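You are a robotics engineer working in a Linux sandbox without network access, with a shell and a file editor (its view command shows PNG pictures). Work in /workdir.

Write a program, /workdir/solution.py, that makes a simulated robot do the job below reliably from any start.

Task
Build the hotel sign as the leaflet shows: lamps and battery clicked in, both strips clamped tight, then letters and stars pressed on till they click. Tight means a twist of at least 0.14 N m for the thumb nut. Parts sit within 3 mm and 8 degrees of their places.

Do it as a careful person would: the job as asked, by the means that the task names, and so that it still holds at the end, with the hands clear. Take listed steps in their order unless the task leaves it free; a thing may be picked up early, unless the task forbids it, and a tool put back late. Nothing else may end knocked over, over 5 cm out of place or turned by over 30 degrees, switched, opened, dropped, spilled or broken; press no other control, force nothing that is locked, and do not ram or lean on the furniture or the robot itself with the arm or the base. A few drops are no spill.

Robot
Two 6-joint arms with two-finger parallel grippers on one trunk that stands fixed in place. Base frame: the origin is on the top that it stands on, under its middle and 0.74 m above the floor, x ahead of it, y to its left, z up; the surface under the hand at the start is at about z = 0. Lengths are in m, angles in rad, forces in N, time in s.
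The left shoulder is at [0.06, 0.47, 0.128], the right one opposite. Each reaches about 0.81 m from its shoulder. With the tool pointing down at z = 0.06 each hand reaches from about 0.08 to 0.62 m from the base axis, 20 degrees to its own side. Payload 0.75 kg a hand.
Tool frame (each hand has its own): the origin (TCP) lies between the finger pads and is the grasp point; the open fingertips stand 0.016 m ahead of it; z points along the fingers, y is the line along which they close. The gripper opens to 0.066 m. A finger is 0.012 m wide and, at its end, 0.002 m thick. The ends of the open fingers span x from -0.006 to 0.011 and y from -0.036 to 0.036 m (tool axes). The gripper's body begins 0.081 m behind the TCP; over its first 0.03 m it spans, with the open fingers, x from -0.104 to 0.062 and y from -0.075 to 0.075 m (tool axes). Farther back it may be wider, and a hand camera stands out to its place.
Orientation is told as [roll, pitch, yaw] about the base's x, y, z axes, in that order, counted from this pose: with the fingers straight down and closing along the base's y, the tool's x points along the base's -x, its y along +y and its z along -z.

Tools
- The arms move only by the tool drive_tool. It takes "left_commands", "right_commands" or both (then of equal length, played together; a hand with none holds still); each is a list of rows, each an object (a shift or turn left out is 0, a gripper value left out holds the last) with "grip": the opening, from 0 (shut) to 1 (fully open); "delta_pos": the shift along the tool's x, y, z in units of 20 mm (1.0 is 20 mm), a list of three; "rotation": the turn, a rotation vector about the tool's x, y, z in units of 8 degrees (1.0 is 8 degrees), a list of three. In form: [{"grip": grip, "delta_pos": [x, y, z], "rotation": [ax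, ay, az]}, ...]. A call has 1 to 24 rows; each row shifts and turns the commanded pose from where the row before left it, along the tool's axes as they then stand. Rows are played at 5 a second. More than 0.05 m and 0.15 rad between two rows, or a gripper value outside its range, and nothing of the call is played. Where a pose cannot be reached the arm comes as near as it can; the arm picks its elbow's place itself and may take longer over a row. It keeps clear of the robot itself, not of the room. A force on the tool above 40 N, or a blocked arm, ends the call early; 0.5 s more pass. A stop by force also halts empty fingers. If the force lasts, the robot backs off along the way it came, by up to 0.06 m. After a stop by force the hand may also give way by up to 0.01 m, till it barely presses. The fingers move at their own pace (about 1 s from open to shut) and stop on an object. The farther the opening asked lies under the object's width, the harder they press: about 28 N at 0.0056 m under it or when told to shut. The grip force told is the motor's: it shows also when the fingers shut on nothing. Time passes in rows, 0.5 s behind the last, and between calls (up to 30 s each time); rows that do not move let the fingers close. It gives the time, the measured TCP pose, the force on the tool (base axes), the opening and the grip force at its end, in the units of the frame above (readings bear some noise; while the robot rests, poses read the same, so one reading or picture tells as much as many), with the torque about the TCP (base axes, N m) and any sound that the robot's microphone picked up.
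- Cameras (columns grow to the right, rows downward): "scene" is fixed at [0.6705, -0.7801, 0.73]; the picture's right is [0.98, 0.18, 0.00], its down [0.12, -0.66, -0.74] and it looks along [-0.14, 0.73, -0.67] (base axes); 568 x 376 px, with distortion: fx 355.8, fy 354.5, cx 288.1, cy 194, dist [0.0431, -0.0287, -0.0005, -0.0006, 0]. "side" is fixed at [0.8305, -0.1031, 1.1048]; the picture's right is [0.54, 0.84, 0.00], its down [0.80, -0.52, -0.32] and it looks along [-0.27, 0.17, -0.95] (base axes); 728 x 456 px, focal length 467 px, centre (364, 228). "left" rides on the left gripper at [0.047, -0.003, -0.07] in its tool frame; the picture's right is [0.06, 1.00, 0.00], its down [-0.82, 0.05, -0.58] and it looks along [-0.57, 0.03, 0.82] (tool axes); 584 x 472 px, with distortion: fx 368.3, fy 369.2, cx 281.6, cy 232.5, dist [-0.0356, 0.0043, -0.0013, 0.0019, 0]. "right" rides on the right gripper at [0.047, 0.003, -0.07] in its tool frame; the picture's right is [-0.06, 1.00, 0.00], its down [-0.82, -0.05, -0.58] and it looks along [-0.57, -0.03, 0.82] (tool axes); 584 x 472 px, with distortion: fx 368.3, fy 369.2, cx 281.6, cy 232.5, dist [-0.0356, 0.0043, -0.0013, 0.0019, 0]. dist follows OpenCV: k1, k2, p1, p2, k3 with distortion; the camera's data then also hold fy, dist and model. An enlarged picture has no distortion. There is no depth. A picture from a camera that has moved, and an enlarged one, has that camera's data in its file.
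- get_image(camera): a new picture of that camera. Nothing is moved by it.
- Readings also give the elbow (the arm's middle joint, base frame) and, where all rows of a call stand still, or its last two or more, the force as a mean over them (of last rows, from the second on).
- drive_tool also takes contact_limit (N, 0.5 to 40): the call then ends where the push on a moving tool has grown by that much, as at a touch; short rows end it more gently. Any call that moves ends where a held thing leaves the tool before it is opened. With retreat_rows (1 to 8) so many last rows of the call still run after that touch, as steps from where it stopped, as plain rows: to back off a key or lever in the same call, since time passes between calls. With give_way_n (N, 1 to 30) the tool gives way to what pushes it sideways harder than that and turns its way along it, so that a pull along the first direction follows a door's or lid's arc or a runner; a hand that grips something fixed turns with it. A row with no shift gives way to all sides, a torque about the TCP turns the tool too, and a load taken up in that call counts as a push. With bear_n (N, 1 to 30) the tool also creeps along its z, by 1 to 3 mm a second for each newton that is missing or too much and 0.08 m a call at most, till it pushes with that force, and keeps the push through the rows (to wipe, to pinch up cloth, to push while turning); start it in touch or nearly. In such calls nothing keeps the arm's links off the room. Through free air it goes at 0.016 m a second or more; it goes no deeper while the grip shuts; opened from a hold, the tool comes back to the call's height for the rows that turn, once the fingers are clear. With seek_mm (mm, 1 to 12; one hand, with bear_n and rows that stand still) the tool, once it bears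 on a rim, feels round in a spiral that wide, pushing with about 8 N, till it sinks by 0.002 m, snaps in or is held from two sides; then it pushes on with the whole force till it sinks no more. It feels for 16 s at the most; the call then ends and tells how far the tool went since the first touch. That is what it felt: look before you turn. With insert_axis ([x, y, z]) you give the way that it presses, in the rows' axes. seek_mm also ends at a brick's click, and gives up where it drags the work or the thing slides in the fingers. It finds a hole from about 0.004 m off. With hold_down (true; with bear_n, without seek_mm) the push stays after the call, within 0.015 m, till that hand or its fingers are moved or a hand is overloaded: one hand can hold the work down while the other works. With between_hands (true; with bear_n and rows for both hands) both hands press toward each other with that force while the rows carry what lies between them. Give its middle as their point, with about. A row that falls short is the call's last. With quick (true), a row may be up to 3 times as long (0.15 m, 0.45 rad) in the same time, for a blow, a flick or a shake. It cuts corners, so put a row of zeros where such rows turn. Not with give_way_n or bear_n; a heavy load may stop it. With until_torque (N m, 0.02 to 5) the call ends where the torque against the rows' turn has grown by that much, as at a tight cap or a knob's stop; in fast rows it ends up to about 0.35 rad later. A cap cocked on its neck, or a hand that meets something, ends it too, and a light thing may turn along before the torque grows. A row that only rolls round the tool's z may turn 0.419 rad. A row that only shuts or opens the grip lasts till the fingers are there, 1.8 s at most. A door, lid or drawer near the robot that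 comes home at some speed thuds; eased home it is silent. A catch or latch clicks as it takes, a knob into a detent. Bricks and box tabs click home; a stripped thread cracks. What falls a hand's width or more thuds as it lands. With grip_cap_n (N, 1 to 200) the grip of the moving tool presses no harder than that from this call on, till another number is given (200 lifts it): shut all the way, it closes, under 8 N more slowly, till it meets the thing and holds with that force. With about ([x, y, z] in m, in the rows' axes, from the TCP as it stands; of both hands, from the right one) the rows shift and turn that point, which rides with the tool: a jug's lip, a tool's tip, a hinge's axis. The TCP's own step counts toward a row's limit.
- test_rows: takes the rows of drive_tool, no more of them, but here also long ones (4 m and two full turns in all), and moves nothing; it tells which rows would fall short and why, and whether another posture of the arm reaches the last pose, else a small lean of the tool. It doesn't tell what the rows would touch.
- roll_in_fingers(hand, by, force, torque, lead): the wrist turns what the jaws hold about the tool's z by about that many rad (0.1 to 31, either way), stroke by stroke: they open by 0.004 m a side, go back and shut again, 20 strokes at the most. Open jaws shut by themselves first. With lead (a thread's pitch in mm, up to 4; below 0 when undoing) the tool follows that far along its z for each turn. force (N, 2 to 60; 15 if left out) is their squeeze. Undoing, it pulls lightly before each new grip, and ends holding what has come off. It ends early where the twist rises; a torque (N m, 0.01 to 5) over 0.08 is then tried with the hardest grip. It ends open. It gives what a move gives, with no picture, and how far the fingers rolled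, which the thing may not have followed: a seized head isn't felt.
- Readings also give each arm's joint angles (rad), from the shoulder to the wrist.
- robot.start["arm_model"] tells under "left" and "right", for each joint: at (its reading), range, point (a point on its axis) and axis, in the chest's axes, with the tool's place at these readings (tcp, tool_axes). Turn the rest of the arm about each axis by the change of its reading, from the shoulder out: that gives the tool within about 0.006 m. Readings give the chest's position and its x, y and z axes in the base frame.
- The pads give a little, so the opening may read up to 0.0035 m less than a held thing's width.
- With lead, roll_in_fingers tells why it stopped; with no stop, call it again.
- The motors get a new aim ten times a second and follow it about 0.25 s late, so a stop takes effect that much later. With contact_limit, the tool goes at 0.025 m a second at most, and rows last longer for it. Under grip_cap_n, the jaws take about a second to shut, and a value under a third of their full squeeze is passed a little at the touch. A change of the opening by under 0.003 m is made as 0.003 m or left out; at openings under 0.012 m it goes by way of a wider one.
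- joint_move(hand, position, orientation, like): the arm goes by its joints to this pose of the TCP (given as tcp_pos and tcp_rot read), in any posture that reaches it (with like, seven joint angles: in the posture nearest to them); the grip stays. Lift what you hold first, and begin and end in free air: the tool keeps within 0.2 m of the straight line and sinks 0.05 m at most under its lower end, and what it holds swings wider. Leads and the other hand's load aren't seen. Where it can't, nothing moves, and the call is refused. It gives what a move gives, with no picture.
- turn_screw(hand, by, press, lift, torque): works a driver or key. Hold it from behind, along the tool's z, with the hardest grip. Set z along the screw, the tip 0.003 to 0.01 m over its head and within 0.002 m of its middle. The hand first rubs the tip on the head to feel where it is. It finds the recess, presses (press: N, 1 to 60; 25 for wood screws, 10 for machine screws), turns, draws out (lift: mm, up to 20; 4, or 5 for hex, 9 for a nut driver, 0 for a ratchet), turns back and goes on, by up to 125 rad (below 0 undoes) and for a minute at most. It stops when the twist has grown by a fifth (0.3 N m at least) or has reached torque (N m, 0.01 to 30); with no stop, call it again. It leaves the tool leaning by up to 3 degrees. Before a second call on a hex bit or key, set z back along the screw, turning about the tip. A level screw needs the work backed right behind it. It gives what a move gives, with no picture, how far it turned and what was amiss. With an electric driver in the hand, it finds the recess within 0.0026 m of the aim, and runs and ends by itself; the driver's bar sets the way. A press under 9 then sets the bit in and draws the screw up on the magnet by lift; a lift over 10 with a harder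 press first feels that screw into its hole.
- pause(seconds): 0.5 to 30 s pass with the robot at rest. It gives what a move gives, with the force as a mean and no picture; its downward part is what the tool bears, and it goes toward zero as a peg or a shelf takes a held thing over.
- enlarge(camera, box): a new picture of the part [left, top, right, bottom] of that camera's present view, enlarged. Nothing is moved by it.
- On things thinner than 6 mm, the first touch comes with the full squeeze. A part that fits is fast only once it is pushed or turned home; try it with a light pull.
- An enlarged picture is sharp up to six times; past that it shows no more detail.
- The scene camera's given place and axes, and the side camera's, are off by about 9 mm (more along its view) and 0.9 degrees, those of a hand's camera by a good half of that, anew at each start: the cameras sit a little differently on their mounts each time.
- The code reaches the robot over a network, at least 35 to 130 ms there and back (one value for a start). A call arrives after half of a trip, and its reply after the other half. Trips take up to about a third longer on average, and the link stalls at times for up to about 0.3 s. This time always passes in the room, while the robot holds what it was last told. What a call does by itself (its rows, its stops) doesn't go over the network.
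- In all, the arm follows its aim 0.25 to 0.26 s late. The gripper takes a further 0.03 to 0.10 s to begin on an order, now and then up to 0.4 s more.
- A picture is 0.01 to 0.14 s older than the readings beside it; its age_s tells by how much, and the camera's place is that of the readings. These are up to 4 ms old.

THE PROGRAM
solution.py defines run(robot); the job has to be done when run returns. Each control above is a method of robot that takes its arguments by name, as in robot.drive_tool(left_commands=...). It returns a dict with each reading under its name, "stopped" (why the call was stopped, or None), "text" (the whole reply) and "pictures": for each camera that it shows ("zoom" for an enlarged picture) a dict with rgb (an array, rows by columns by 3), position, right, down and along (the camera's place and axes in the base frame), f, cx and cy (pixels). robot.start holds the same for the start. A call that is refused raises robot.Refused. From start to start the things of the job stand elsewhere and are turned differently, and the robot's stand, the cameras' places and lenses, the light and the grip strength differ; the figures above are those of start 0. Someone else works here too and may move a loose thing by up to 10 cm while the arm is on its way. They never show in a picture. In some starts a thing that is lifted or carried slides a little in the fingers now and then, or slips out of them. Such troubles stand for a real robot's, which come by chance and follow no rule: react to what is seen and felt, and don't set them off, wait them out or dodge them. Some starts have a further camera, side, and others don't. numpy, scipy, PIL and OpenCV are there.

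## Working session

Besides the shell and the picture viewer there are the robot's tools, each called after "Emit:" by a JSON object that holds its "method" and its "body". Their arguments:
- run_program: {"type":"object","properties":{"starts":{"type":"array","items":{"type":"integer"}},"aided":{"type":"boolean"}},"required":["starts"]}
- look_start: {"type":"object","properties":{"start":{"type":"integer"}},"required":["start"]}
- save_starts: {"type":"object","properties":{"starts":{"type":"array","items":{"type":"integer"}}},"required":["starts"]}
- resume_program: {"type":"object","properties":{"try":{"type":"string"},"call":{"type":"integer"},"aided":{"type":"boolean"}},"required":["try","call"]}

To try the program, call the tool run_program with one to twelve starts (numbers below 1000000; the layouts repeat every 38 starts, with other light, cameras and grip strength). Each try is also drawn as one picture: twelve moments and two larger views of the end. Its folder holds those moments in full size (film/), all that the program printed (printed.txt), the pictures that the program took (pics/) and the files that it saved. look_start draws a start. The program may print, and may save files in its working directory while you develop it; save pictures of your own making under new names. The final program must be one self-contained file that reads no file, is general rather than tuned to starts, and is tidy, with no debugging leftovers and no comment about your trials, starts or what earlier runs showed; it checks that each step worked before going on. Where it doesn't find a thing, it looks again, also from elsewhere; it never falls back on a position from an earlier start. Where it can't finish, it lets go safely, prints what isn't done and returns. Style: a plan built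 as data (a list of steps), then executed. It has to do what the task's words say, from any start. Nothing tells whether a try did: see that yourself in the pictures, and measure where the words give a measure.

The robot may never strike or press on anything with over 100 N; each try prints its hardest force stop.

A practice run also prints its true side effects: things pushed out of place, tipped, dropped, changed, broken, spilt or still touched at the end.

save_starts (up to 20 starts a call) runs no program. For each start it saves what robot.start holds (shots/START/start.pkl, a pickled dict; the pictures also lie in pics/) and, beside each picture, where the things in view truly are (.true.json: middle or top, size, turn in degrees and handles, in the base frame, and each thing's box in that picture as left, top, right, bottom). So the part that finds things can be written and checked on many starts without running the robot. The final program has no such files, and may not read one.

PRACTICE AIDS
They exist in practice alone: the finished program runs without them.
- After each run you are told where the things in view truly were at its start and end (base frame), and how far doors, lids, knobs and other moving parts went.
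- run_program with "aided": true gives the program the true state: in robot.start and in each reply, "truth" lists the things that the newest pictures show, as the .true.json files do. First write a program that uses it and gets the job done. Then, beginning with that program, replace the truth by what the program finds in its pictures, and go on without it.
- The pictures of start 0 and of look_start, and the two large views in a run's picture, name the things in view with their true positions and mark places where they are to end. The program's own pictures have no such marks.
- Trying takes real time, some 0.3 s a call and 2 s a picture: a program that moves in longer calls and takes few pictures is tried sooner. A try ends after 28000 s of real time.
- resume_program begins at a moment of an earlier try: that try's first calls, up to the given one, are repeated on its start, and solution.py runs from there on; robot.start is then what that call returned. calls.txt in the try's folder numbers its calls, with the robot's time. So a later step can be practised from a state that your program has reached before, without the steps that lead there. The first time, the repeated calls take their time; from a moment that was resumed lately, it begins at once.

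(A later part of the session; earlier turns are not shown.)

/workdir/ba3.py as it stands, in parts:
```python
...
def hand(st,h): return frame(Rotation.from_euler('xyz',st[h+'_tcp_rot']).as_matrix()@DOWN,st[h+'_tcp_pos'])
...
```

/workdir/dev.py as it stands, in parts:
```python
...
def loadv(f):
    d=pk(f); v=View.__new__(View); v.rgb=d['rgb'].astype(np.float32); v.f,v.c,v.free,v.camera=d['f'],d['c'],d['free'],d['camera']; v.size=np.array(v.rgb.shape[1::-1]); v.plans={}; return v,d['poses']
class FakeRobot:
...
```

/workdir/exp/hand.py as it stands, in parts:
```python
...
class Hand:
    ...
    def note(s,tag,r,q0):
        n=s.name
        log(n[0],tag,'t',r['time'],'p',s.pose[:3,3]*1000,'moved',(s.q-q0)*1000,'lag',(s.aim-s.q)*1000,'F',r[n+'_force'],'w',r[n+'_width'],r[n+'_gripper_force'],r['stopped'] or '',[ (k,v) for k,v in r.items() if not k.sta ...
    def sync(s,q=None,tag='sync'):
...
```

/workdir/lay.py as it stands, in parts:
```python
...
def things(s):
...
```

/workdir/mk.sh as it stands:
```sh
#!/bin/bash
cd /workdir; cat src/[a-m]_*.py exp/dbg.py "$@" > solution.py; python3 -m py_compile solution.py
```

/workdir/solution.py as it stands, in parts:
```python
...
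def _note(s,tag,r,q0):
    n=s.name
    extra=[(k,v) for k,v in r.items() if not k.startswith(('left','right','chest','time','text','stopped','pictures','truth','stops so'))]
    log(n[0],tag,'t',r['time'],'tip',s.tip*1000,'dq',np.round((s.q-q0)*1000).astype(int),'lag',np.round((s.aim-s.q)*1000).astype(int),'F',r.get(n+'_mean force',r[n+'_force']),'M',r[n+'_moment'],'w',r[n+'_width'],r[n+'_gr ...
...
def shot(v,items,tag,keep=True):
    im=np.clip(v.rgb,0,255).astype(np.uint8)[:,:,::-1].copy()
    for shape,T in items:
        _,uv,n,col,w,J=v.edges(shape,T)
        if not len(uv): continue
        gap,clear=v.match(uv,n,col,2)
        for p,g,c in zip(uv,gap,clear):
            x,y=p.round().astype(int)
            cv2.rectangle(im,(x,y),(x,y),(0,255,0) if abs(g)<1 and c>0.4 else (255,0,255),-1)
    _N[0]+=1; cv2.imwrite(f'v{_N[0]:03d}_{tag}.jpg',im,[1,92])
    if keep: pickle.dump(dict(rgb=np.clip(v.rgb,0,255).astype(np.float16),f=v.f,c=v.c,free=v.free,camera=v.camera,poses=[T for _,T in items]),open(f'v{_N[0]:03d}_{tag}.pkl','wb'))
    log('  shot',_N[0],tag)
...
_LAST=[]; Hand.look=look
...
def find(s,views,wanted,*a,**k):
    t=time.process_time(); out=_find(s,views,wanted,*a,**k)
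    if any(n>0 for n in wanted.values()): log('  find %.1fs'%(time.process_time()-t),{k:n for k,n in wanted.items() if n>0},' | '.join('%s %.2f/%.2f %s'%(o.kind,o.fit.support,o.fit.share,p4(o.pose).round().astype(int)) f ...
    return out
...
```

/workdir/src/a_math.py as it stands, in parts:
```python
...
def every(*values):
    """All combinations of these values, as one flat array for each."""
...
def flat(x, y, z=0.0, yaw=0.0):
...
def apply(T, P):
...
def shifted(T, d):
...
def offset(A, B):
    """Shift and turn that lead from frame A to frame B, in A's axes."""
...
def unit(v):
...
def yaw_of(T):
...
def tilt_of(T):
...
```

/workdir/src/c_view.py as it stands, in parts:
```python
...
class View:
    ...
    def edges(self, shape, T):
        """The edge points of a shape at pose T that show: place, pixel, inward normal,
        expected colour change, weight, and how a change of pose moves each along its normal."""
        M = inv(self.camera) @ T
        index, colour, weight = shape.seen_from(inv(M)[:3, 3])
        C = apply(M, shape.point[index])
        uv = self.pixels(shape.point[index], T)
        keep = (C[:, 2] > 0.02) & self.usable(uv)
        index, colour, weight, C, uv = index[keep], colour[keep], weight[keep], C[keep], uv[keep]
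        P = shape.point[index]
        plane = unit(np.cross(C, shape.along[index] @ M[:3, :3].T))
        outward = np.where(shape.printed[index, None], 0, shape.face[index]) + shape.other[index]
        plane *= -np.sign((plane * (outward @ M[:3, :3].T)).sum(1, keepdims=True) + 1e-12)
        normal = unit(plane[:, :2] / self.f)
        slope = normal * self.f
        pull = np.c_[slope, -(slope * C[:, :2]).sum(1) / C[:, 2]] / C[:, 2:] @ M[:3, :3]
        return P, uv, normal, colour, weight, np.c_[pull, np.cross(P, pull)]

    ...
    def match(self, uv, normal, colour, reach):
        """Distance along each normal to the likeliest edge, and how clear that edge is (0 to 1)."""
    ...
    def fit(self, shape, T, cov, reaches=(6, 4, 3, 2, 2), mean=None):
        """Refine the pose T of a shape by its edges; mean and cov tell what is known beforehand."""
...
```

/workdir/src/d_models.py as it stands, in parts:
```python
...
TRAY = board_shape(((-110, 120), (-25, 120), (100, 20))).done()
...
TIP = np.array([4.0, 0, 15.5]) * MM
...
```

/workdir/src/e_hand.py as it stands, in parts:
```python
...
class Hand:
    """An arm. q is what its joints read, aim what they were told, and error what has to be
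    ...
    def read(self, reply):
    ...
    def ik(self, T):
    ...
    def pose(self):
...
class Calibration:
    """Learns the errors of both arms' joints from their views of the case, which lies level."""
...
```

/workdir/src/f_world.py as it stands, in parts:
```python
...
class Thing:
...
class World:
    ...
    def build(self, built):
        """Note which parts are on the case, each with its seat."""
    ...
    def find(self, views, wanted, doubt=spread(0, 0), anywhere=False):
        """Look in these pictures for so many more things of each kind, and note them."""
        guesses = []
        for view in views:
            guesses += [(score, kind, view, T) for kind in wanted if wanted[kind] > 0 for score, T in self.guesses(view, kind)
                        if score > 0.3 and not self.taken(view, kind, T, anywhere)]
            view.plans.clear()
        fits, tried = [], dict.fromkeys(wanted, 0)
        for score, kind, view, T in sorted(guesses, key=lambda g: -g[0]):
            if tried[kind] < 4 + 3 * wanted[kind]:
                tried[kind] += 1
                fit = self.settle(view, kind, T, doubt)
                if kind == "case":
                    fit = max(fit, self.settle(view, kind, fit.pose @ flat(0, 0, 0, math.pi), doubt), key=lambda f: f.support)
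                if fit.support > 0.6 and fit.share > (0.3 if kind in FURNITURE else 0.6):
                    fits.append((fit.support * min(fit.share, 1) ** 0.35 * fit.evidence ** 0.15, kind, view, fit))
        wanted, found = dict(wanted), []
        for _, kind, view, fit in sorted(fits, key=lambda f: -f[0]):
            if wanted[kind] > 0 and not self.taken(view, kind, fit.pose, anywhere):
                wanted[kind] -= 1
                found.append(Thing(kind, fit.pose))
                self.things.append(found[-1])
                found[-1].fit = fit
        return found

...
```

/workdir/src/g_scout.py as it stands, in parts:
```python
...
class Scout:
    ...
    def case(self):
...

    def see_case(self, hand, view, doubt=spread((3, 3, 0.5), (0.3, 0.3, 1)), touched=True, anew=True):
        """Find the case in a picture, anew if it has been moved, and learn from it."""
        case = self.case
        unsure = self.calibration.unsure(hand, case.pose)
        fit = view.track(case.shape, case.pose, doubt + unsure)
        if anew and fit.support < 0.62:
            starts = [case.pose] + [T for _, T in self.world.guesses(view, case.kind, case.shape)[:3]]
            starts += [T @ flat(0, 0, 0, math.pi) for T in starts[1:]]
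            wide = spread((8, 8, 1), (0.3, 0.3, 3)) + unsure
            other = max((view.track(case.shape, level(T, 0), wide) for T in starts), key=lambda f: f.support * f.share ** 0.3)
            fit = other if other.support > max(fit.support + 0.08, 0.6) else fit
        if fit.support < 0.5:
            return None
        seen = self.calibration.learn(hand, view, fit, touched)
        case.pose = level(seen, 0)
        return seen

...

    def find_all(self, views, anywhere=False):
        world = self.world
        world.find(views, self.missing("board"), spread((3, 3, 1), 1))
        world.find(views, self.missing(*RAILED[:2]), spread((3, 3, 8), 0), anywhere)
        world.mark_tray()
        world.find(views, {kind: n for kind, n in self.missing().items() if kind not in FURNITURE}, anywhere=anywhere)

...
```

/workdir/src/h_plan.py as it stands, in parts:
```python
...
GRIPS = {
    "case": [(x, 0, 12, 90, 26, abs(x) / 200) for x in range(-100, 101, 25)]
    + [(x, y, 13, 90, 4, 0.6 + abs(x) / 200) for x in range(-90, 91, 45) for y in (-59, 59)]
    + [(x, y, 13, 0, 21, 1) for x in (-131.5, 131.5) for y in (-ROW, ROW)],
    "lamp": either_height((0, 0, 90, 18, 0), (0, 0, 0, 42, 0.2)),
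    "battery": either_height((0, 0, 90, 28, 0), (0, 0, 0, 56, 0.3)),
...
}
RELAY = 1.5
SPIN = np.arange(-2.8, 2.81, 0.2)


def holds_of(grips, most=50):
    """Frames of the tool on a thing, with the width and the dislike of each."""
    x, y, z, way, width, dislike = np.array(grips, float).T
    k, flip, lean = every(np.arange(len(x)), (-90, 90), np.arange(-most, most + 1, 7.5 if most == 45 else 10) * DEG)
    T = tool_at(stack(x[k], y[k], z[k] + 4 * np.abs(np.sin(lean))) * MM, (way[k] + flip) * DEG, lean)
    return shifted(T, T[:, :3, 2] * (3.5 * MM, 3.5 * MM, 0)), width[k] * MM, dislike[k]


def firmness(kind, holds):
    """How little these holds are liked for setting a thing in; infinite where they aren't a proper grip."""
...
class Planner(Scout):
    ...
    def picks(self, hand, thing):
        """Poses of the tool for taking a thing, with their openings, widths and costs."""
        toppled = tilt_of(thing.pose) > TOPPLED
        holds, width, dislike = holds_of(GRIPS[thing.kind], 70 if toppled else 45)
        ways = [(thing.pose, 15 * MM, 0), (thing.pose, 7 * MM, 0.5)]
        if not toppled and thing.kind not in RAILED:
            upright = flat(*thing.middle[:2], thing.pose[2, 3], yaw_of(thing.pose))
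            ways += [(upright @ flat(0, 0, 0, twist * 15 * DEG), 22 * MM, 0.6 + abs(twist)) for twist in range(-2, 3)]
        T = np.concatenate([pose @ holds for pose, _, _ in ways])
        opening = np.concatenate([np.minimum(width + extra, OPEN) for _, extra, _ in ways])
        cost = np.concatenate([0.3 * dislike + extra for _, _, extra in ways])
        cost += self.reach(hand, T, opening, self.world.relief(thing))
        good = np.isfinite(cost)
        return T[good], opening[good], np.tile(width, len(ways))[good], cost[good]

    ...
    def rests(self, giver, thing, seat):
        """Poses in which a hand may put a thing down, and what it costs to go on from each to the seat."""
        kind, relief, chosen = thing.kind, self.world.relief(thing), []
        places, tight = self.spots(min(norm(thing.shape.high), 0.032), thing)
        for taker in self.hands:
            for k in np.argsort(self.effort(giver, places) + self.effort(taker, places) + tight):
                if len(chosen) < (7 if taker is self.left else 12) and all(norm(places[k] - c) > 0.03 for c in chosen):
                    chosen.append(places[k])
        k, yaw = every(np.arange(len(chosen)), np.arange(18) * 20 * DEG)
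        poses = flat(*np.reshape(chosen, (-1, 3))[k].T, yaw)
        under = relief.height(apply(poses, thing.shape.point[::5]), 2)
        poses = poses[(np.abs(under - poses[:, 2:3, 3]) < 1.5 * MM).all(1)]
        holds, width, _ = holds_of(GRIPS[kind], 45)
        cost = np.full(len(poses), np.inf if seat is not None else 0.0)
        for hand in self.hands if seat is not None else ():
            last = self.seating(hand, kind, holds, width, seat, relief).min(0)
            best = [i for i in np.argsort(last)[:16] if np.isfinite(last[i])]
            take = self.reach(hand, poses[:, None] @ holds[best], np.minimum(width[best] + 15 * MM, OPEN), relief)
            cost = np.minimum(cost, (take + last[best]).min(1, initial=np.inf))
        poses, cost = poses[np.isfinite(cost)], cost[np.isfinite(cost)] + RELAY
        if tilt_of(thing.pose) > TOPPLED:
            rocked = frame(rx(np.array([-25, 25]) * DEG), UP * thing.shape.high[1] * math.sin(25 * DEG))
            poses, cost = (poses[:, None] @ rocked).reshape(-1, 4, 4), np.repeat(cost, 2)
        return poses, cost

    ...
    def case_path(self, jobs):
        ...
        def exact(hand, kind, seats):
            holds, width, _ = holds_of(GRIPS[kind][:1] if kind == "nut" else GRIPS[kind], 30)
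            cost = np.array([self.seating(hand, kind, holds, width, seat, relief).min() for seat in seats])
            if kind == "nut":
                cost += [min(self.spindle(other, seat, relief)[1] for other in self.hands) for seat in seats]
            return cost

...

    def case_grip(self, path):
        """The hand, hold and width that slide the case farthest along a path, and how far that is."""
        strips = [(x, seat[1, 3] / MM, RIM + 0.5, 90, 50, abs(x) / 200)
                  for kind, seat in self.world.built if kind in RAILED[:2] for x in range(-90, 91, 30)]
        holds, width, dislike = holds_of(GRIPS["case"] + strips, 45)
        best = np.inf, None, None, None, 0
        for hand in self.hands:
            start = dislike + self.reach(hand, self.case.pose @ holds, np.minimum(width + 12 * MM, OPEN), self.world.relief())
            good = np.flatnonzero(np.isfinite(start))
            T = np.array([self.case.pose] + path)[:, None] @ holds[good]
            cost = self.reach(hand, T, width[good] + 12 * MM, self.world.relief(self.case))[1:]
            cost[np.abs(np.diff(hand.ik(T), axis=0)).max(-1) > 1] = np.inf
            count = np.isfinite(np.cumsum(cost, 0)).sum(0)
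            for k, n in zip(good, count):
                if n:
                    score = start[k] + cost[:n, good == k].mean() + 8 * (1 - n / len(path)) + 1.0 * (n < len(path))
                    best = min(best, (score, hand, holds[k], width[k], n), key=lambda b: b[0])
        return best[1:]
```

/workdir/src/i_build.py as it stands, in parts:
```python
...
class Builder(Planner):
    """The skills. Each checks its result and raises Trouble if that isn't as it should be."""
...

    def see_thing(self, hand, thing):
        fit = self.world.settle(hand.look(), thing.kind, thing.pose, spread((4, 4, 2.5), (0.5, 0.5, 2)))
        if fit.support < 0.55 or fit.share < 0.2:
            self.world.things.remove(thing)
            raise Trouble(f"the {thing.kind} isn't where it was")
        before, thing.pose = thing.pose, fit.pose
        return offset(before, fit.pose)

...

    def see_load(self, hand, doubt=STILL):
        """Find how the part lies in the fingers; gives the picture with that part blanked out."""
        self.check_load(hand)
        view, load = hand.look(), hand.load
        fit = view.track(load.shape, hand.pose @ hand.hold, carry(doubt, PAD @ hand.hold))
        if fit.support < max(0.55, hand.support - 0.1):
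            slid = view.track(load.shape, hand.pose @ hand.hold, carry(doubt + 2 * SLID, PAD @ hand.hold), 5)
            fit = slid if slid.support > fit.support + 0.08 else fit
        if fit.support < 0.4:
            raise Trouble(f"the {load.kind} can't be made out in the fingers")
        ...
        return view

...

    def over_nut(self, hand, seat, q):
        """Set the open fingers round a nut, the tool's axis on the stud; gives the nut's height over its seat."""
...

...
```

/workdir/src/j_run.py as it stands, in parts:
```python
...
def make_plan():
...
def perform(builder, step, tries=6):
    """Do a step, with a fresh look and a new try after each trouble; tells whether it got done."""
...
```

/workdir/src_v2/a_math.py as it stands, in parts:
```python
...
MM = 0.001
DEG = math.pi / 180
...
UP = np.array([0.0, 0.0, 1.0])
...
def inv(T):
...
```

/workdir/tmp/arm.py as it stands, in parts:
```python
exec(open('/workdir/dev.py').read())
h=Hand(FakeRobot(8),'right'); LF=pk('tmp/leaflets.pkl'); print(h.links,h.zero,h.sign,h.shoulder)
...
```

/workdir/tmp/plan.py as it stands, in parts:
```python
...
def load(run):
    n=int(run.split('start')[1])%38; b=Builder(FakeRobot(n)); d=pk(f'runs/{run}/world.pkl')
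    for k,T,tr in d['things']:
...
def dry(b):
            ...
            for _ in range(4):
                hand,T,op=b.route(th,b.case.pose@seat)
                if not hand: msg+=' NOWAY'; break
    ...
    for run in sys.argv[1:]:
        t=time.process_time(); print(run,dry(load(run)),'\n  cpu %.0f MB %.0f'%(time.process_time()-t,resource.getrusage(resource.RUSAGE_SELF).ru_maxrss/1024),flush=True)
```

View /workdir/runs/018_start22/film.png

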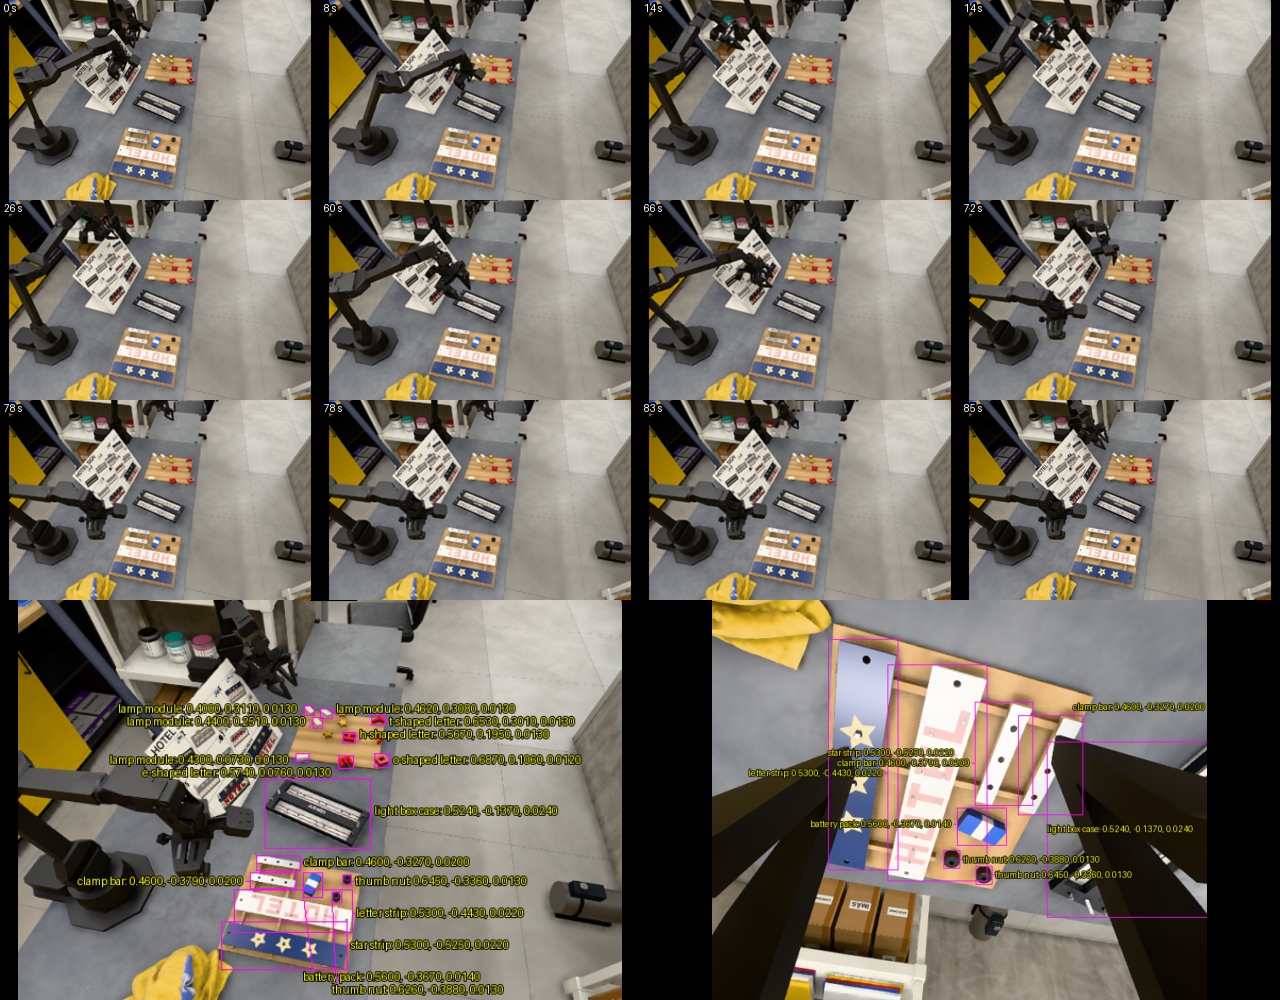

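```bash
cd /workdir && python3 - <<'E'
def sub(f,a,b,n=1):
    s=open(f).read(); assert s.count(a)>=1,(f,a); open(f,'w').write(s.replace(a,b,n))
f='src/h_plan.py'
sub(f,"RELAY = 1.5\n","LEANS = np.array([0, 8, 15, 22, 28, 33, 37, 40, 43, 46, 55, 62, 70])\nRELAY = 1.5\n")
sub(f,"def holds_of(grips, most=50):","def holds_of(grips, most=46):")
sub(f,"    k, flip, lean = every(np.arange(len(x)), (-90, 90), np.arange(-most, most + 1, 7.5 if most == 45 else 10) * DEG)","    leans = LEANS[LEANS <= most] * DEG\n    k, flip, lean = every(np.arange(len(x)), (-90, 90), np.r_[-leans[1:], leans])")
s=open(f).read().replace(", 70 if toppled else 45)",", 70 if toppled else 46)").replace("holds_of(GRIPS[kind], 45)","holds_of(GRIPS[kind], 37)").replace('+ strips, 45)','+ strips)').replace("GRIPS[kind], 30)","GRIPS[kind], 33)")
s=s.replace('''            ways += [(upright @ flat(0, 0, 0, twist * 15 * DEG), 22 * MM, 0.6 + abs(twist)) for twist in range(-2, 3)]
''','''            nearer = unit((hand.shoulder - thing.middle) * (1, 1, 0)) * MM
            ways += [(shifted(upright, short * nearer) @ flat(0, 0, 0, twist * DEG), 22 * MM, 0.6 + abs(twist) / 15 + short / 4)
                     for twist in (-30, -15, 0, 15, 30) for short in (0, 7)]
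''')
open(f,'w').write(s)
E
cat > exp/dbg.py <<'E'


import time, pickle, resource
_LOG=open('log.txt','w',buffering=1)
np.set_printoptions(precision=1,suppress=True,linewidth=220)
def log(*a): print(*a,file=_LOG)
def six(d): return np.r_[d[:3]/MM,d[3:]/DEG]
def p4(T): return np.r_[T[:3,3]/MM,yaw_of(T)/DEG,tilt_of(T)/DEG]
def ints(a): return np.round(a).astype(int)
def lean_of(T): return round(math.acos(np.clip(-T[2,2],-1,1))/DEG*(1 if T[2,0]>=0 else -1))
_CALLS=[0]; _DEPTH=[0]
def _note(s,tag,r,q0):
    n=s.name
    extra=[(k,v) for k,v in r.items() if not k.startswith(('left','right','chest','time','text','stopped','pictures','truth','stops so'))]
    log('    ',n[0],tag,'#%d'%_CALLS[0],'t',r['time'],'tip',s.tip*1000,'dq',ints((s.q-q0)*1000),'lag',ints((s.aim-s.q)*1000),'F',s.force,'Mz',r[n+'_moment'][2],'w %.1f'%(s.width*1000),r[n+'_gripper_force'],r['stopped'] or '',extra or '')
def _wrap(name):
    f=getattr(Hand,name)
    def g(s,*a,**k):
        q0=s.q; _DEPTH[0]+=1
        try: r=f(s,*a,**k)
        finally: _DEPTH[0]-=1
        if not _DEPTH[0]: _note(s,name,s.reply,q0)
        return r
    setattr(Hand,name,g)
for _n in ('jump','play','glide','inch','bear','roll','grip'): _wrap(_n)
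_N=[0]; _LAST=[]
def shot(v,items,tag,keep=False):
    im=np.clip(v.rgb,0,255).astype(np.uint8)[:,:,::-1].copy()
    free=v.free; v.free=getattr(v,'free0',free)
    _N[0]+=1
    pickle.dump(dict(png=cv2.imencode('.png',im)[1],f=v.f,c=v.c,free=cv2.imencode('.png',v.free)[1],camera=v.camera,poses=[T for _,T in items],built=_B[0].world.built if _B else []),open(f'v{_N[0]:03d}_{tag}.pkl','wb'))
    for shape,T in items:
        _,uv,n,col,w,J=v.edges(shape,T)
        if not len(uv): continue
        gap,clear=v.match(uv,n,col,2)
        for p,g,c in zip(uv,gap,clear):
            x,y=p.round().astype(int)
            cv2.rectangle(im,(x,y),(x,y),(0,255,0) if abs(g)<1 and c>0.4 else (255,0,255),-1)
    v.free=free
    cv2.imwrite(f'v{_N[0]:03d}_{tag}.jpg',im,[1,90]); return 'v%03d'%_N[0]
def dump(sc,name='world.pkl'):
    pickle.dump(dict(things=[(t.kind,t.pose,t.shape is TRAY) for t in sc.world.things],state=sc.calibration.state),open(name,'wb'))
def after(cls,name):
    def deco(h):
        f=getattr(cls,name)
        def g(s,*a,**k):
            try: r=f(s,*a,**k)
            except Trouble as e:
                if not hasattr(e,'seen'):
                    e.seen=1; log('!!! TROUBLE in',name,e,shot(_LAST[0],[(t.shape,t.pose) for t in _B[0].world.things],'trouble') if _LAST else '')
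                raise
            h(s,r,*a,**k); return r
        setattr(cls,name,g)
    return deco
_B=[]; _FIT=[]
@after(Hand,'look')
def _(s,v): _LAST[:]=[v]; v.free0=v.free.copy()
@after(View,'track')
def _(s,f,*a,**k): _FIT[:]=[f]
@after(World,'settle')
def _(s,f,*a,**k): _FIT[:]=[f]
@after(World,'find')
def _(s,out,views,wanted,*a,**k):
    if any(n>0 for n in wanted.values()): log('  find',{k:n for k,n in wanted.items() if n>0},' | '.join('%s %.2f/%.2f %s'%(o.kind,o.fit.support,o.fit.share,ints(p4(o.pose))) for o in out))
@after(Scout,'find_all')
def _(s,r,views,**k): log('  shots',*[shot(v,[(t.shape,t.pose) for t in s.world.things],'survey') for v in views])
_CS=['']
@after(Scout,'see_case')
def _(s,T,h,v,*a,**k):
    _CS[0]='case %.2f %s'%(_FIT[0].support,None if T is None else p4(T))
    if T is None or not h.load and k.get('anew',True): log('  ',_CS[0],'err',h.error/DEG,shot(v,[(s.case.shape,s.case.pose if T is None else T)],'case'))
@after(Scout,'survey')
def _(s,r): dump(s)
@after(Planner,'route')
def _(s,r,thing,seat): log('  route',thing.kind,ints(p4(thing.pose)),r[0] and (r[0].name,'lean',lean_of(r[1]),'open',round(r[2]*1000),'tip',ints(apply(inv(thing.pose)@r[1],TIP)*1000).tolist(),'elbow %.2f'%r[0].ik(r[1])[2]))
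@after(Planner,'onward')
def _(s,r,hand,thing,holds,*a):
    if len(holds)==1: log('  onward %.1f'%r[0],r[2] is not None and (ints(p4(r[2])).tolist(),'SEAT' if r[3] is not None else 'REST','lean',lean_of(r[2]@holds[0]),'elbow %.2f'%hand.ik(r[2]@holds[0])[2]),'tip',apply(holds[0],TIP)*1000,'firm',firmness(thing.kind,holds))
@after(Planner,'case_grip')
def _(s,r,path): log('  DRAG',ints(p4(s.case.pose)),'->',ints(p4(path[-1])),r[0] and (r[0].name,ints(apply(r[1],TIP)*1000).tolist(),lean_of(r[1]),r[3],len(path)))
@after(Builder,'see_thing')
def _(s,r,hand,thing): log('  thing %.2f'%_FIT[0].support,p4(thing.pose),'change',six(r),shot(_LAST[0],[(thing.shape,thing.pose)],'thing'))
@after(Builder,'see_load')
def _(s,v,hand,doubt=None):
    if doubt is not None: log('  load %.2f'%hand.support,'K',hand.hold[:3,3]*1000,shot(v,[(hand.load.shape,hand.load.pose)],'load'))
@after(Builder,'sight')
def _(s,T,hand,seat,anew=False):
    P=hand.pose@hand.hold
    log('  sight %.2f rel'%hand.support,six(offset(T,P)),'K',hand.hold[:3,3]*1000,_CS[0],shot(_LAST[0],[(hand.load.shape,P),(s.case.shape,T@inv(seat))],'sight'))
@after(Builder,'over_nut')
def _(s,r,hand,*a): log('  nut height %.1f'%(r[1]*1000),'miss',(r[0][:3,3]+UP*4*MM-apply(hand.pose,UP*TIP[2]))*1000,_CS[0],shot(_LAST[0],[(s.case.shape,r[0]@inv(a[0]))],'nut'))
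@after(Builder,'keep')
def _(s,r,thing,seat): log('  KEPT',thing.kind,p4(seat),shot(_LAST[0],[(s.case.shape,s.case.pose)],'kept'))
for _n in ('pick','put','fetch','enter','click','lay','tighten','bring','recover'): after(Builder,_n)(lambda *a,**k:None)
class _Counted:
    def __init__(s,r): s.r=r; s.start=r.start; s.Refused=r.Refused
    def __getattr__(s,n):
        f=getattr(s.r,n)
        def g(*a,**k):
            try: out=f(*a,**k)
            except s.Refused as e: log('!!! REFUSED',n,e); raise
            _CALLS[0]+=1; return out
        return g
def _save(b,k):
    r=b.robot; rel=b.world.reliefs; b.world.reliefs={}; b.robot=None
    for h in b.hands: h.robot=None
    st=dict(things=[(t.kind,t.pose,t.shape is TRAY,t.misses) for t in b.world.things],built=b.world.built,expected=b.expected,cal=(b.calibration.state,b.calibration.doubt,[b.calibration.last[h] for h in b.hands]),
        hands=[{k:v for k,v in h.__dict__.items() if k not in('reply','error')} for h in b.hands],step=k,calls=_CALLS[0])
    pickle.dump(st,open(f'step{k:02d}.pkl','wb')); b.robot=r; b.world.reliefs=rel
    for h in b.hands: h.robot=r
def _restore(robot,f):
    st=pickle.load(open(f,'rb')); b=Builder.__new__(Builder); b.robot=robot; b.world=World(); b.scene=np.zeros(3); b.expected=st['expected']
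    for k,T,tr,m in st['things']:
        t=Thing(k,T); t.misses=m; b.world.things.append(t)
        if tr: t.shape=TRAY
    b.world.build(st['built']); hs=[]
    for d in st['hands']:
        h=Hand.__new__(Hand); h.__dict__.update(d); h.robot=robot; h.reply=dict(stopped=None); hs.append(h)
    b.hands=b.left,b.right=tuple(hs); c=b.calibration=Calibration(b.hands); c.state[:]=st['cal'][0]; c.doubt=st['cal'][1]; c.known=True; c.last=dict(zip(hs,st['cal'][2]))
    _CALLS[0]=st['calls']; return b,st['step']
RESUME=None; STOP=99; TRIES=3
def run(robot):
    robot=_Counted(robot); plan=make_plan()
    b,k0=_restore(robot,RESUME) if RESUME else (Builder(robot),0)
    _B[:]=[b]
    for k,step in list(enumerate(plan))[k0:STOP]:
        if k: _save(b,k)
        log('STEP',k,step.title,'call',_CALLS[0],'t',max(h.reply.get('time',0) for h in b.hands),'cpu %.0f MB %.0f'%(time.process_time(),resource.getrusage(resource.RUSAGE_SELF).ru_maxrss/1024))
        if not perform(b,step,TRIES): print('FAILED at',k,step.title); log('FAILED'); return
    log('DONE'); print('DONE')
E
echo "" > exp/none.py; ./mk.sh exp/none.py
python3 - <<'E'
s=open('/workdir/dev.py').read()
s=s.replace("""v.rgb=d['rgb'].astype(np.float32); v.f,v.c,v.free,v.camera=d['f'],d['c'],d['free'],d['camera'];""","""v.rgb=(cv2.imdecode(d['png'],1)[:,:,::-1]+0.5 if 'png' in d else d['rgb']).astype(np.float32); v.f,v.c,v.free,v.camera=d['f'],d['c'],cv2.imdecode(d['free'],0) if 'png' in d else d['free'],d['camera']; v.built=d.get('built');""")
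open('/workdir/dev.py','w').write(s)
E
sed -i 's/b.route(th,b.case.pose@seat)/b.route(th,b.case.pose@seat)/' tmp/plan.py; (python3 tmp/plan.py 017_start8 > tmp/a.txt 2>&1 &  python3 tmp/plan.py 017_start30 > tmp/b.txt 2>&1; wait); cat tmp/a.txt tmp/b.txt
```

```text
017_start8 
  BRING [533, -20, -106] -r w4 x89 l-22 9/12-> [508, 18, -173] -l w4 x-1 l15 4/4-> [496, 68, 179] (6s)
    lamp l22=0.8/e0.69; lamp l8=0.1/e0.84; lamp l17=0.3/e1.17; lamp l12=1.5/e0.60; 
  BRING [496, 68, 179] -l w4 x45 l8 5/11-> [521, 5, -151] -r w26 x99 l-15 6/6-> [471, -20, -106] (7s)
    battery r-18=1.3/e0.95; letterS r22=0.8/e1.03; starS r-28=2.2/e0.86; bar NOWAY; bar r1=0.0/e1.16; nut NOWAY; spin l29/1.1; nut r15=0.2/e1.28; spin r29/0.0; 
  BRING [471, -20, -106] -r w50 x90 l0 3/3-> [446, 18, -91] (6s)
    H l15=0.5/e0.80; O l26=0.5/e1.26; T l15=0.2/e0.95; E l15=0.5/e0.74; L l25=0.9/e0.87; star l-3=0.4/e0.94; star l22=0.4/e0.83; star l27=1.6/e0.63; 
  cpu 24 MB 190
017_start30 
  BRING [567, -127, 76] -r w4 x0 l8 12/22-> [530, -102, 166] -r w26 x100 l-8 10/10-> [505, -90, -119] -r w26 x50 l-8 4/4-> [530, -65, -149] (8s)
    lamp l45=2.4/e0.51; lamp l5> l33=1.2/e0.74; lamp l8> r-15=0.6/e0.86; lamp l5> r33=1.6/e1.00; 
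  BRING [530, -65, -149] -r w26 x100 l0 8/8-> [455, -102, -89] (4s)
    battery r-8=0.4/e1.10; letterS r1=0.0/e1.02; starS r-9=0.4/e0.78; bar NOWAY; bar r0=0.0/e1.35; nut r37=1.1/e0.90; spin l29/5.0; nut r22=0.4/e1.30; spin r29/0.0; 
  BRING [455, -102, -89] -r w50 x-0 l8 5/5-> [505, -90, -119] (7s)
    H l27=0.7/e0.78; O l36> l28=1.8/e0.61; T r-18=0.7/e0.76; E l28> r-8=0.1/e1.02; L l-37> r-8=0.3/e1.07; star l-46=8.2/e0.16; star l15> r15=0.2/e0.84; star NOWAY; 
  cpu 27 MB 187
```

Emit:
{"method": "run_program", "body": {"starts": [3,27,37]}}

```text
start 3: the program ran to its end; ended at 179 s after 156 calls; force stops 0; side effects: none; picture: runs/019_start3/film.png
truly, at the start (base frame, m): light box case middle [0.424, -0.127, 0.024], turned -106.0 degrees; letter strip middle [0.48, -0.443, 0.022], turned 180.0 degrees; star strip middle [0.48, -0.525, 0.022], turned 180.0 degrees; clamp bar middle [0.41, -0.379, 0.02], turned 90.0 degrees; clamp bar middle [0.41, -0.327, 0.02], turned 90.0 degrees; lamp module middle [0.448, 0.153, 0.013], turned -6.0 degrees; lamp module middle [0.324, 0.314, 0.01], turned -88.0 degrees; lamp module middle [0.429, 0.33, 0.01], turned -172.0 degrees; lamp module middle [0.352, 0.264, 0.013], turned -165.0 degrees; battery pack middle [0.535, -0.355, 0.014], turned 90.0 degrees; thumb nut middle [0.582, -0.386, 0.013], turned 121.0 degrees; thumb nut middle [0.6, -0.328, 0.013], turned 90.0 degrees; h-shaped letter middle [0.517, 0.195, 0.013], turned 90.0 degrees; o-shaped letter middle [0.588, 0.136, 0.013], turned -97.0 degrees; t-shaped letter middle [0.586, 0.302, 0.013], turned 69.0 degrees; e-shaped letter middle [0.348, 0.139, 0.013], turned 125.0 degrees
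truly, at the end (base frame, m): light box case middle [0.432, 0.008, 0.024], turned -171.0 degrees; letter strip middle [0.48, -0.443, 0.022], turned 180.0 degrees; star strip middle [0.48, -0.525, 0.022], turned 180.0 degrees; clamp bar middle [0.41, -0.379, 0.02], turned 90.0 degrees; clamp bar middle [0.41, -0.327, 0.02], turned 90.0 degrees; lamp module middle [0.309, 0.373, 0.007], turned -179.0 degrees; lamp module middle [0.502, 0.054, 0.013], turned 8.0 degrees; lamp module middle [0.429, 0.339, 0.01], turned -176.0 degrees; lamp module middle [0.427, 0.043, 0.013], turned 9.0 degrees; battery pack middle [0.535, -0.355, 0.014], turned 90.0 degrees; thumb nut middle [0.582, -0.386, 0.013], turned 121.0 degrees; thumb nut middle [0.6, -0.328, 0.013], turned 90.0 degrees; h-shaped letter middle [0.526, 0.213, 0.013], turned 94.0 degrees; o-shaped letter middle [0.601, 0.158, 0.013], turned -93.0 degrees; t-shaped letter middle [0.588, 0.324, 0.013], turned 72.0 degrees; e-shaped letter middle [0.362, 0.146, 0.013], turned 129.0 degrees
click in a lamp: the lamp has slid in the fingers
click in a lamp: the lamp isn't where it was
click in a lamp: no way is seen to bring the lamp to its place
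FAILED at 4 click in a lamp

start 27: the program ran to its end; ended at 197 s after 170 calls; force stops 0; side effects: none; picture: runs/019_start27/film.png
truly, at the start (base frame, m): light box case middle [0.548, 0.084, 0.024], turned 175.0 degrees; letter strip middle [0.53, -0.293, 0.022], turned 180.0 degrees; star strip middle [0.53, -0.375, 0.022], turned 180.0 degrees; clamp bar middle [0.429, -0.224, 0.019], turned 88.0 degrees; clamp bar middle [0.46, -0.177, 0.02], turned 90.0 degrees; lamp module middle [0.539, 0.211, 0.011], turned -105.0 degrees; lamp module middle [0.445, 0.359, 0.013], turned 101.0 degrees; lamp module middle [0.392, 0.348, 0.013], turned -31.0 degrees; lamp module middle [0.348, 0.409, 0.007], turned -2.0 degrees; battery pack middle [0.565, -0.172, 0.014], turned 161.0 degrees; thumb nut middle [0.65, -0.23, 0.013], turned 90.0 degrees; thumb nut middle [0.65, -0.178, 0.013], turned 90.0 degrees; h-shaped letter middle [0.603, 0.355, 0.013], turned 38.0 degrees; o-shaped letter middle [0.67, 0.28, 0.013], turned 7.0 degrees; t-shaped letter middle [0.642, 0.425, 0.013], turned 90.0 degrees; e-shaped letter middle [0.538, 0.317, 0.013], turned -8.0 degrees
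truly, at the end (base frame, m): light box case middle [0.515, 0.107, 0.024], turned 179.0 degrees; letter strip middle [0.53, -0.293, 0.022], turned 180.0 degrees; star strip middle [0.53, -0.375, 0.022], turned 180.0 degrees; clamp bar middle [0.429, -0.224, 0.019], turned 88.0 degrees; clamp bar middle [0.46, -0.177, 0.02], turned 90.0 degrees; lamp module middle [0.51, 0.156, 0.015], turned -3.0 degrees; lamp module middle [0.592, 0.14, 0.013], turned -1.0 degrees; lamp module middle [0.392, 0.348, 0.013], turned -31.0 degrees; lamp module middle [0.348, 0.409, 0.007], turned -2.0 degrees; battery pack middle [0.565, -0.172, 0.014], turned 161.0 degrees; thumb nut middle [0.65, -0.23, 0.013], turned 90.0 degrees; thumb nut middle [0.65, -0.178, 0.013], turned 90.0 degrees; h-shaped letter middle [0.603, 0.355, 0.013], turned 38.0 degrees; o-shaped letter middle [0.67, 0.28, 0.013], turned 7.0 degrees; t-shaped letter middle [0.642, 0.425, 0.013], turned 90.0 degrees; e-shaped letter middle [0.538, 0.317, 0.013], turned -8.0 degrees
click in a lamp: the lamp has slid in the fingers
click in a lamp: the lamp isn't where it was
click in a lamp: no way is seen to bring the lamp to its place
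FAILED at 3 click in a lamp

start 37: the program ran to its end; ended at 364 s after 327 calls; force stops 0; side effects: hotel word is still touched; picture: runs/019_start37/film.png
truly, at the start (base frame, m): light box case middle [0.471, 0.017, 0.024], turned 102.0 degrees; letter strip middle [0.53, -0.293, 0.022], turned 180.0 degrees; star strip middle [0.53, -0.375, 0.022], turned 180.0 degrees; clamp bar middle [0.393, -0.227, 0.016], turned -104.0 degrees; clamp bar middle [0.46, -0.177, 0.02], turned 90.0 degrees; lamp module middle [0.386, 0.241, 0.013], turned -53.0 degrees; lamp module middle [0.341, 0.373, 0.007], turned 104.0 degrees; lamp module middle [0.465, 0.369, 0.013], turned 4.0 degrees; lamp module middle [0.502, 0.46, 0.013], turned 78.0 degrees; battery pack middle [0.585, -0.205, 0.014], turned 90.0 degrees; thumb nut middle [0.65, -0.23, 0.013], turned 90.0 degrees; thumb nut middle [0.65, -0.178, 0.013], turned 90.0 degrees; h-shaped letter middle [0.567, 0.345, 0.013], turned 90.0 degrees; o-shaped letter middle [0.646, 0.232, 0.013], turned -127.0 degrees; t-shaped letter middle [0.642, 0.425, 0.013], turned 90.0 degrees; e-shaped letter middle [0.553, 0.227, 0.013], turned 90.0 degrees
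truly, at the end (base frame, m): light box case middle [0.473, -0.01, 0.024], turned -94.0 degrees; letter strip middle [0.497, -0.298, 0.114], turned 180.0 degrees; star strip middle [0.532, -0.379, 0.022], turned -180.0 degrees; clamp bar middle [0.395, -0.23, 0.016], turned -106.0 degrees; clamp bar middle [0.462, -0.181, 0.02], turned 90.0 degrees; lamp module middle [0.51, 0.018, 0.013], turned -94.0 degrees; lamp module middle [0.433, -0.083, 0.013], turned -94.0 degrees; lamp module middle [0.444, 0.068, 0.013], turned -94.0 degrees; lamp module middle [0.438, -0.007, 0.013], turned 86.0 degrees; battery pack middle [0.504, -0.074, 0.014], turned 86.0 degrees; thumb nut middle [0.652, -0.234, 0.013], turned 90.0 degrees; thumb nut middle [0.652, -0.182, 0.013], turned 90.0 degrees; h-shaped letter middle [0.566, 0.346, 0.013], turned 89.0 degrees; o-shaped letter middle [0.643, 0.232, 0.013], turned -128.0 degrees; t-shaped letter middle [0.642, 0.425, 0.013], turned 89.0 degrees; e-shaped letter middle [0.549, 0.229, 0.013], turned 89.0 degrees
lay on the letter strip: row 1 steps farther than a row can; nothing moved
lay on the letter strip: row 1 steps farther than a row can; nothing moved
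lay on the letter strip: row 1 steps farther than a row can; nothing moved
FAILED at 8 lay on the letter strip
```

```bash
cd /workdir; for d in runs/019_*; do echo $d; grep -h "STEP\|!!!\|FAILED\|DONE" $d/log.txt | cut -c1-150; done
```

```text
runs/019_start27
STEP 0 look round call 0 t 0.0 cpu 1 MB 114
STEP 1 set the case within reach call 38 t 47.2 cpu 19 MB 196
STEP 2 click in a lamp call 51 t 67.6 cpu 23 MB 207
STEP 3 click in a lamp call 76 t 93.7 cpu 25 MB 207
!!! TROUBLE in enter the lamp has slid in the fingers v057
!!! TROUBLE in see_thing the lamp isn't where it was v061
!!! TROUBLE in pick no way is seen to bring the lamp to its place v064
FAILED
runs/019_start3
STEP 0 look round call 0 t 0.0 cpu 1 MB 114
STEP 1 set the case within reach call 38 t 45.0 cpu 18 MB 205
STEP 2 click in a lamp call 51 t 69.7 cpu 24 MB 205
STEP 3 click in a lamp call 86 t 106.6 cpu 27 MB 205
STEP 4 click in a lamp call 123 t 140.3 cpu 29 MB 205
!!! TROUBLE in enter the lamp has slid in the fingers v055
!!! TROUBLE in see_thing the lamp isn't where it was v058
!!! TROUBLE in pick no way is seen to bring the lamp to its place v062
FAILED
runs/019_start37
STEP 0 look round call 0 t 0.0 cpu 1 MB 113
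STEP 1 set the case within reach call 48 t 57.2 cpu 20 MB 193
STEP 2 click in a lamp call 61 t 76.7 cpu 24 MB 195
STEP 3 click in a lamp call 92 t 108.5 cpu 26 MB 195
STEP 4 click in a lamp call 129 t 140.4 cpu 29 MB 195
STEP 5 click in a lamp call 164 t 171.4 cpu 32 MB 195
STEP 6 set the case within reach call 198 t 202.5 cpu 34 MB 195
STEP 7 click in the battery call 267 t 304.7 cpu 55 MB 199
STEP 8 lay on the letter strip call 299 t 336.9 cpu 58 MB 199
!!! REFUSED joint_move it found no way there; nothing moved
!!! REFUSED drive_tool row 1 steps farther than a row can; nothing moved
!!! REFUSED drive_tool row 1 steps farther than a row can; nothing moved
!!! REFUSED joint_move it found no way there; nothing moved
!!! REFUSED drive_tool row 1 steps farther than a row can; nothing moved
FAILED
```

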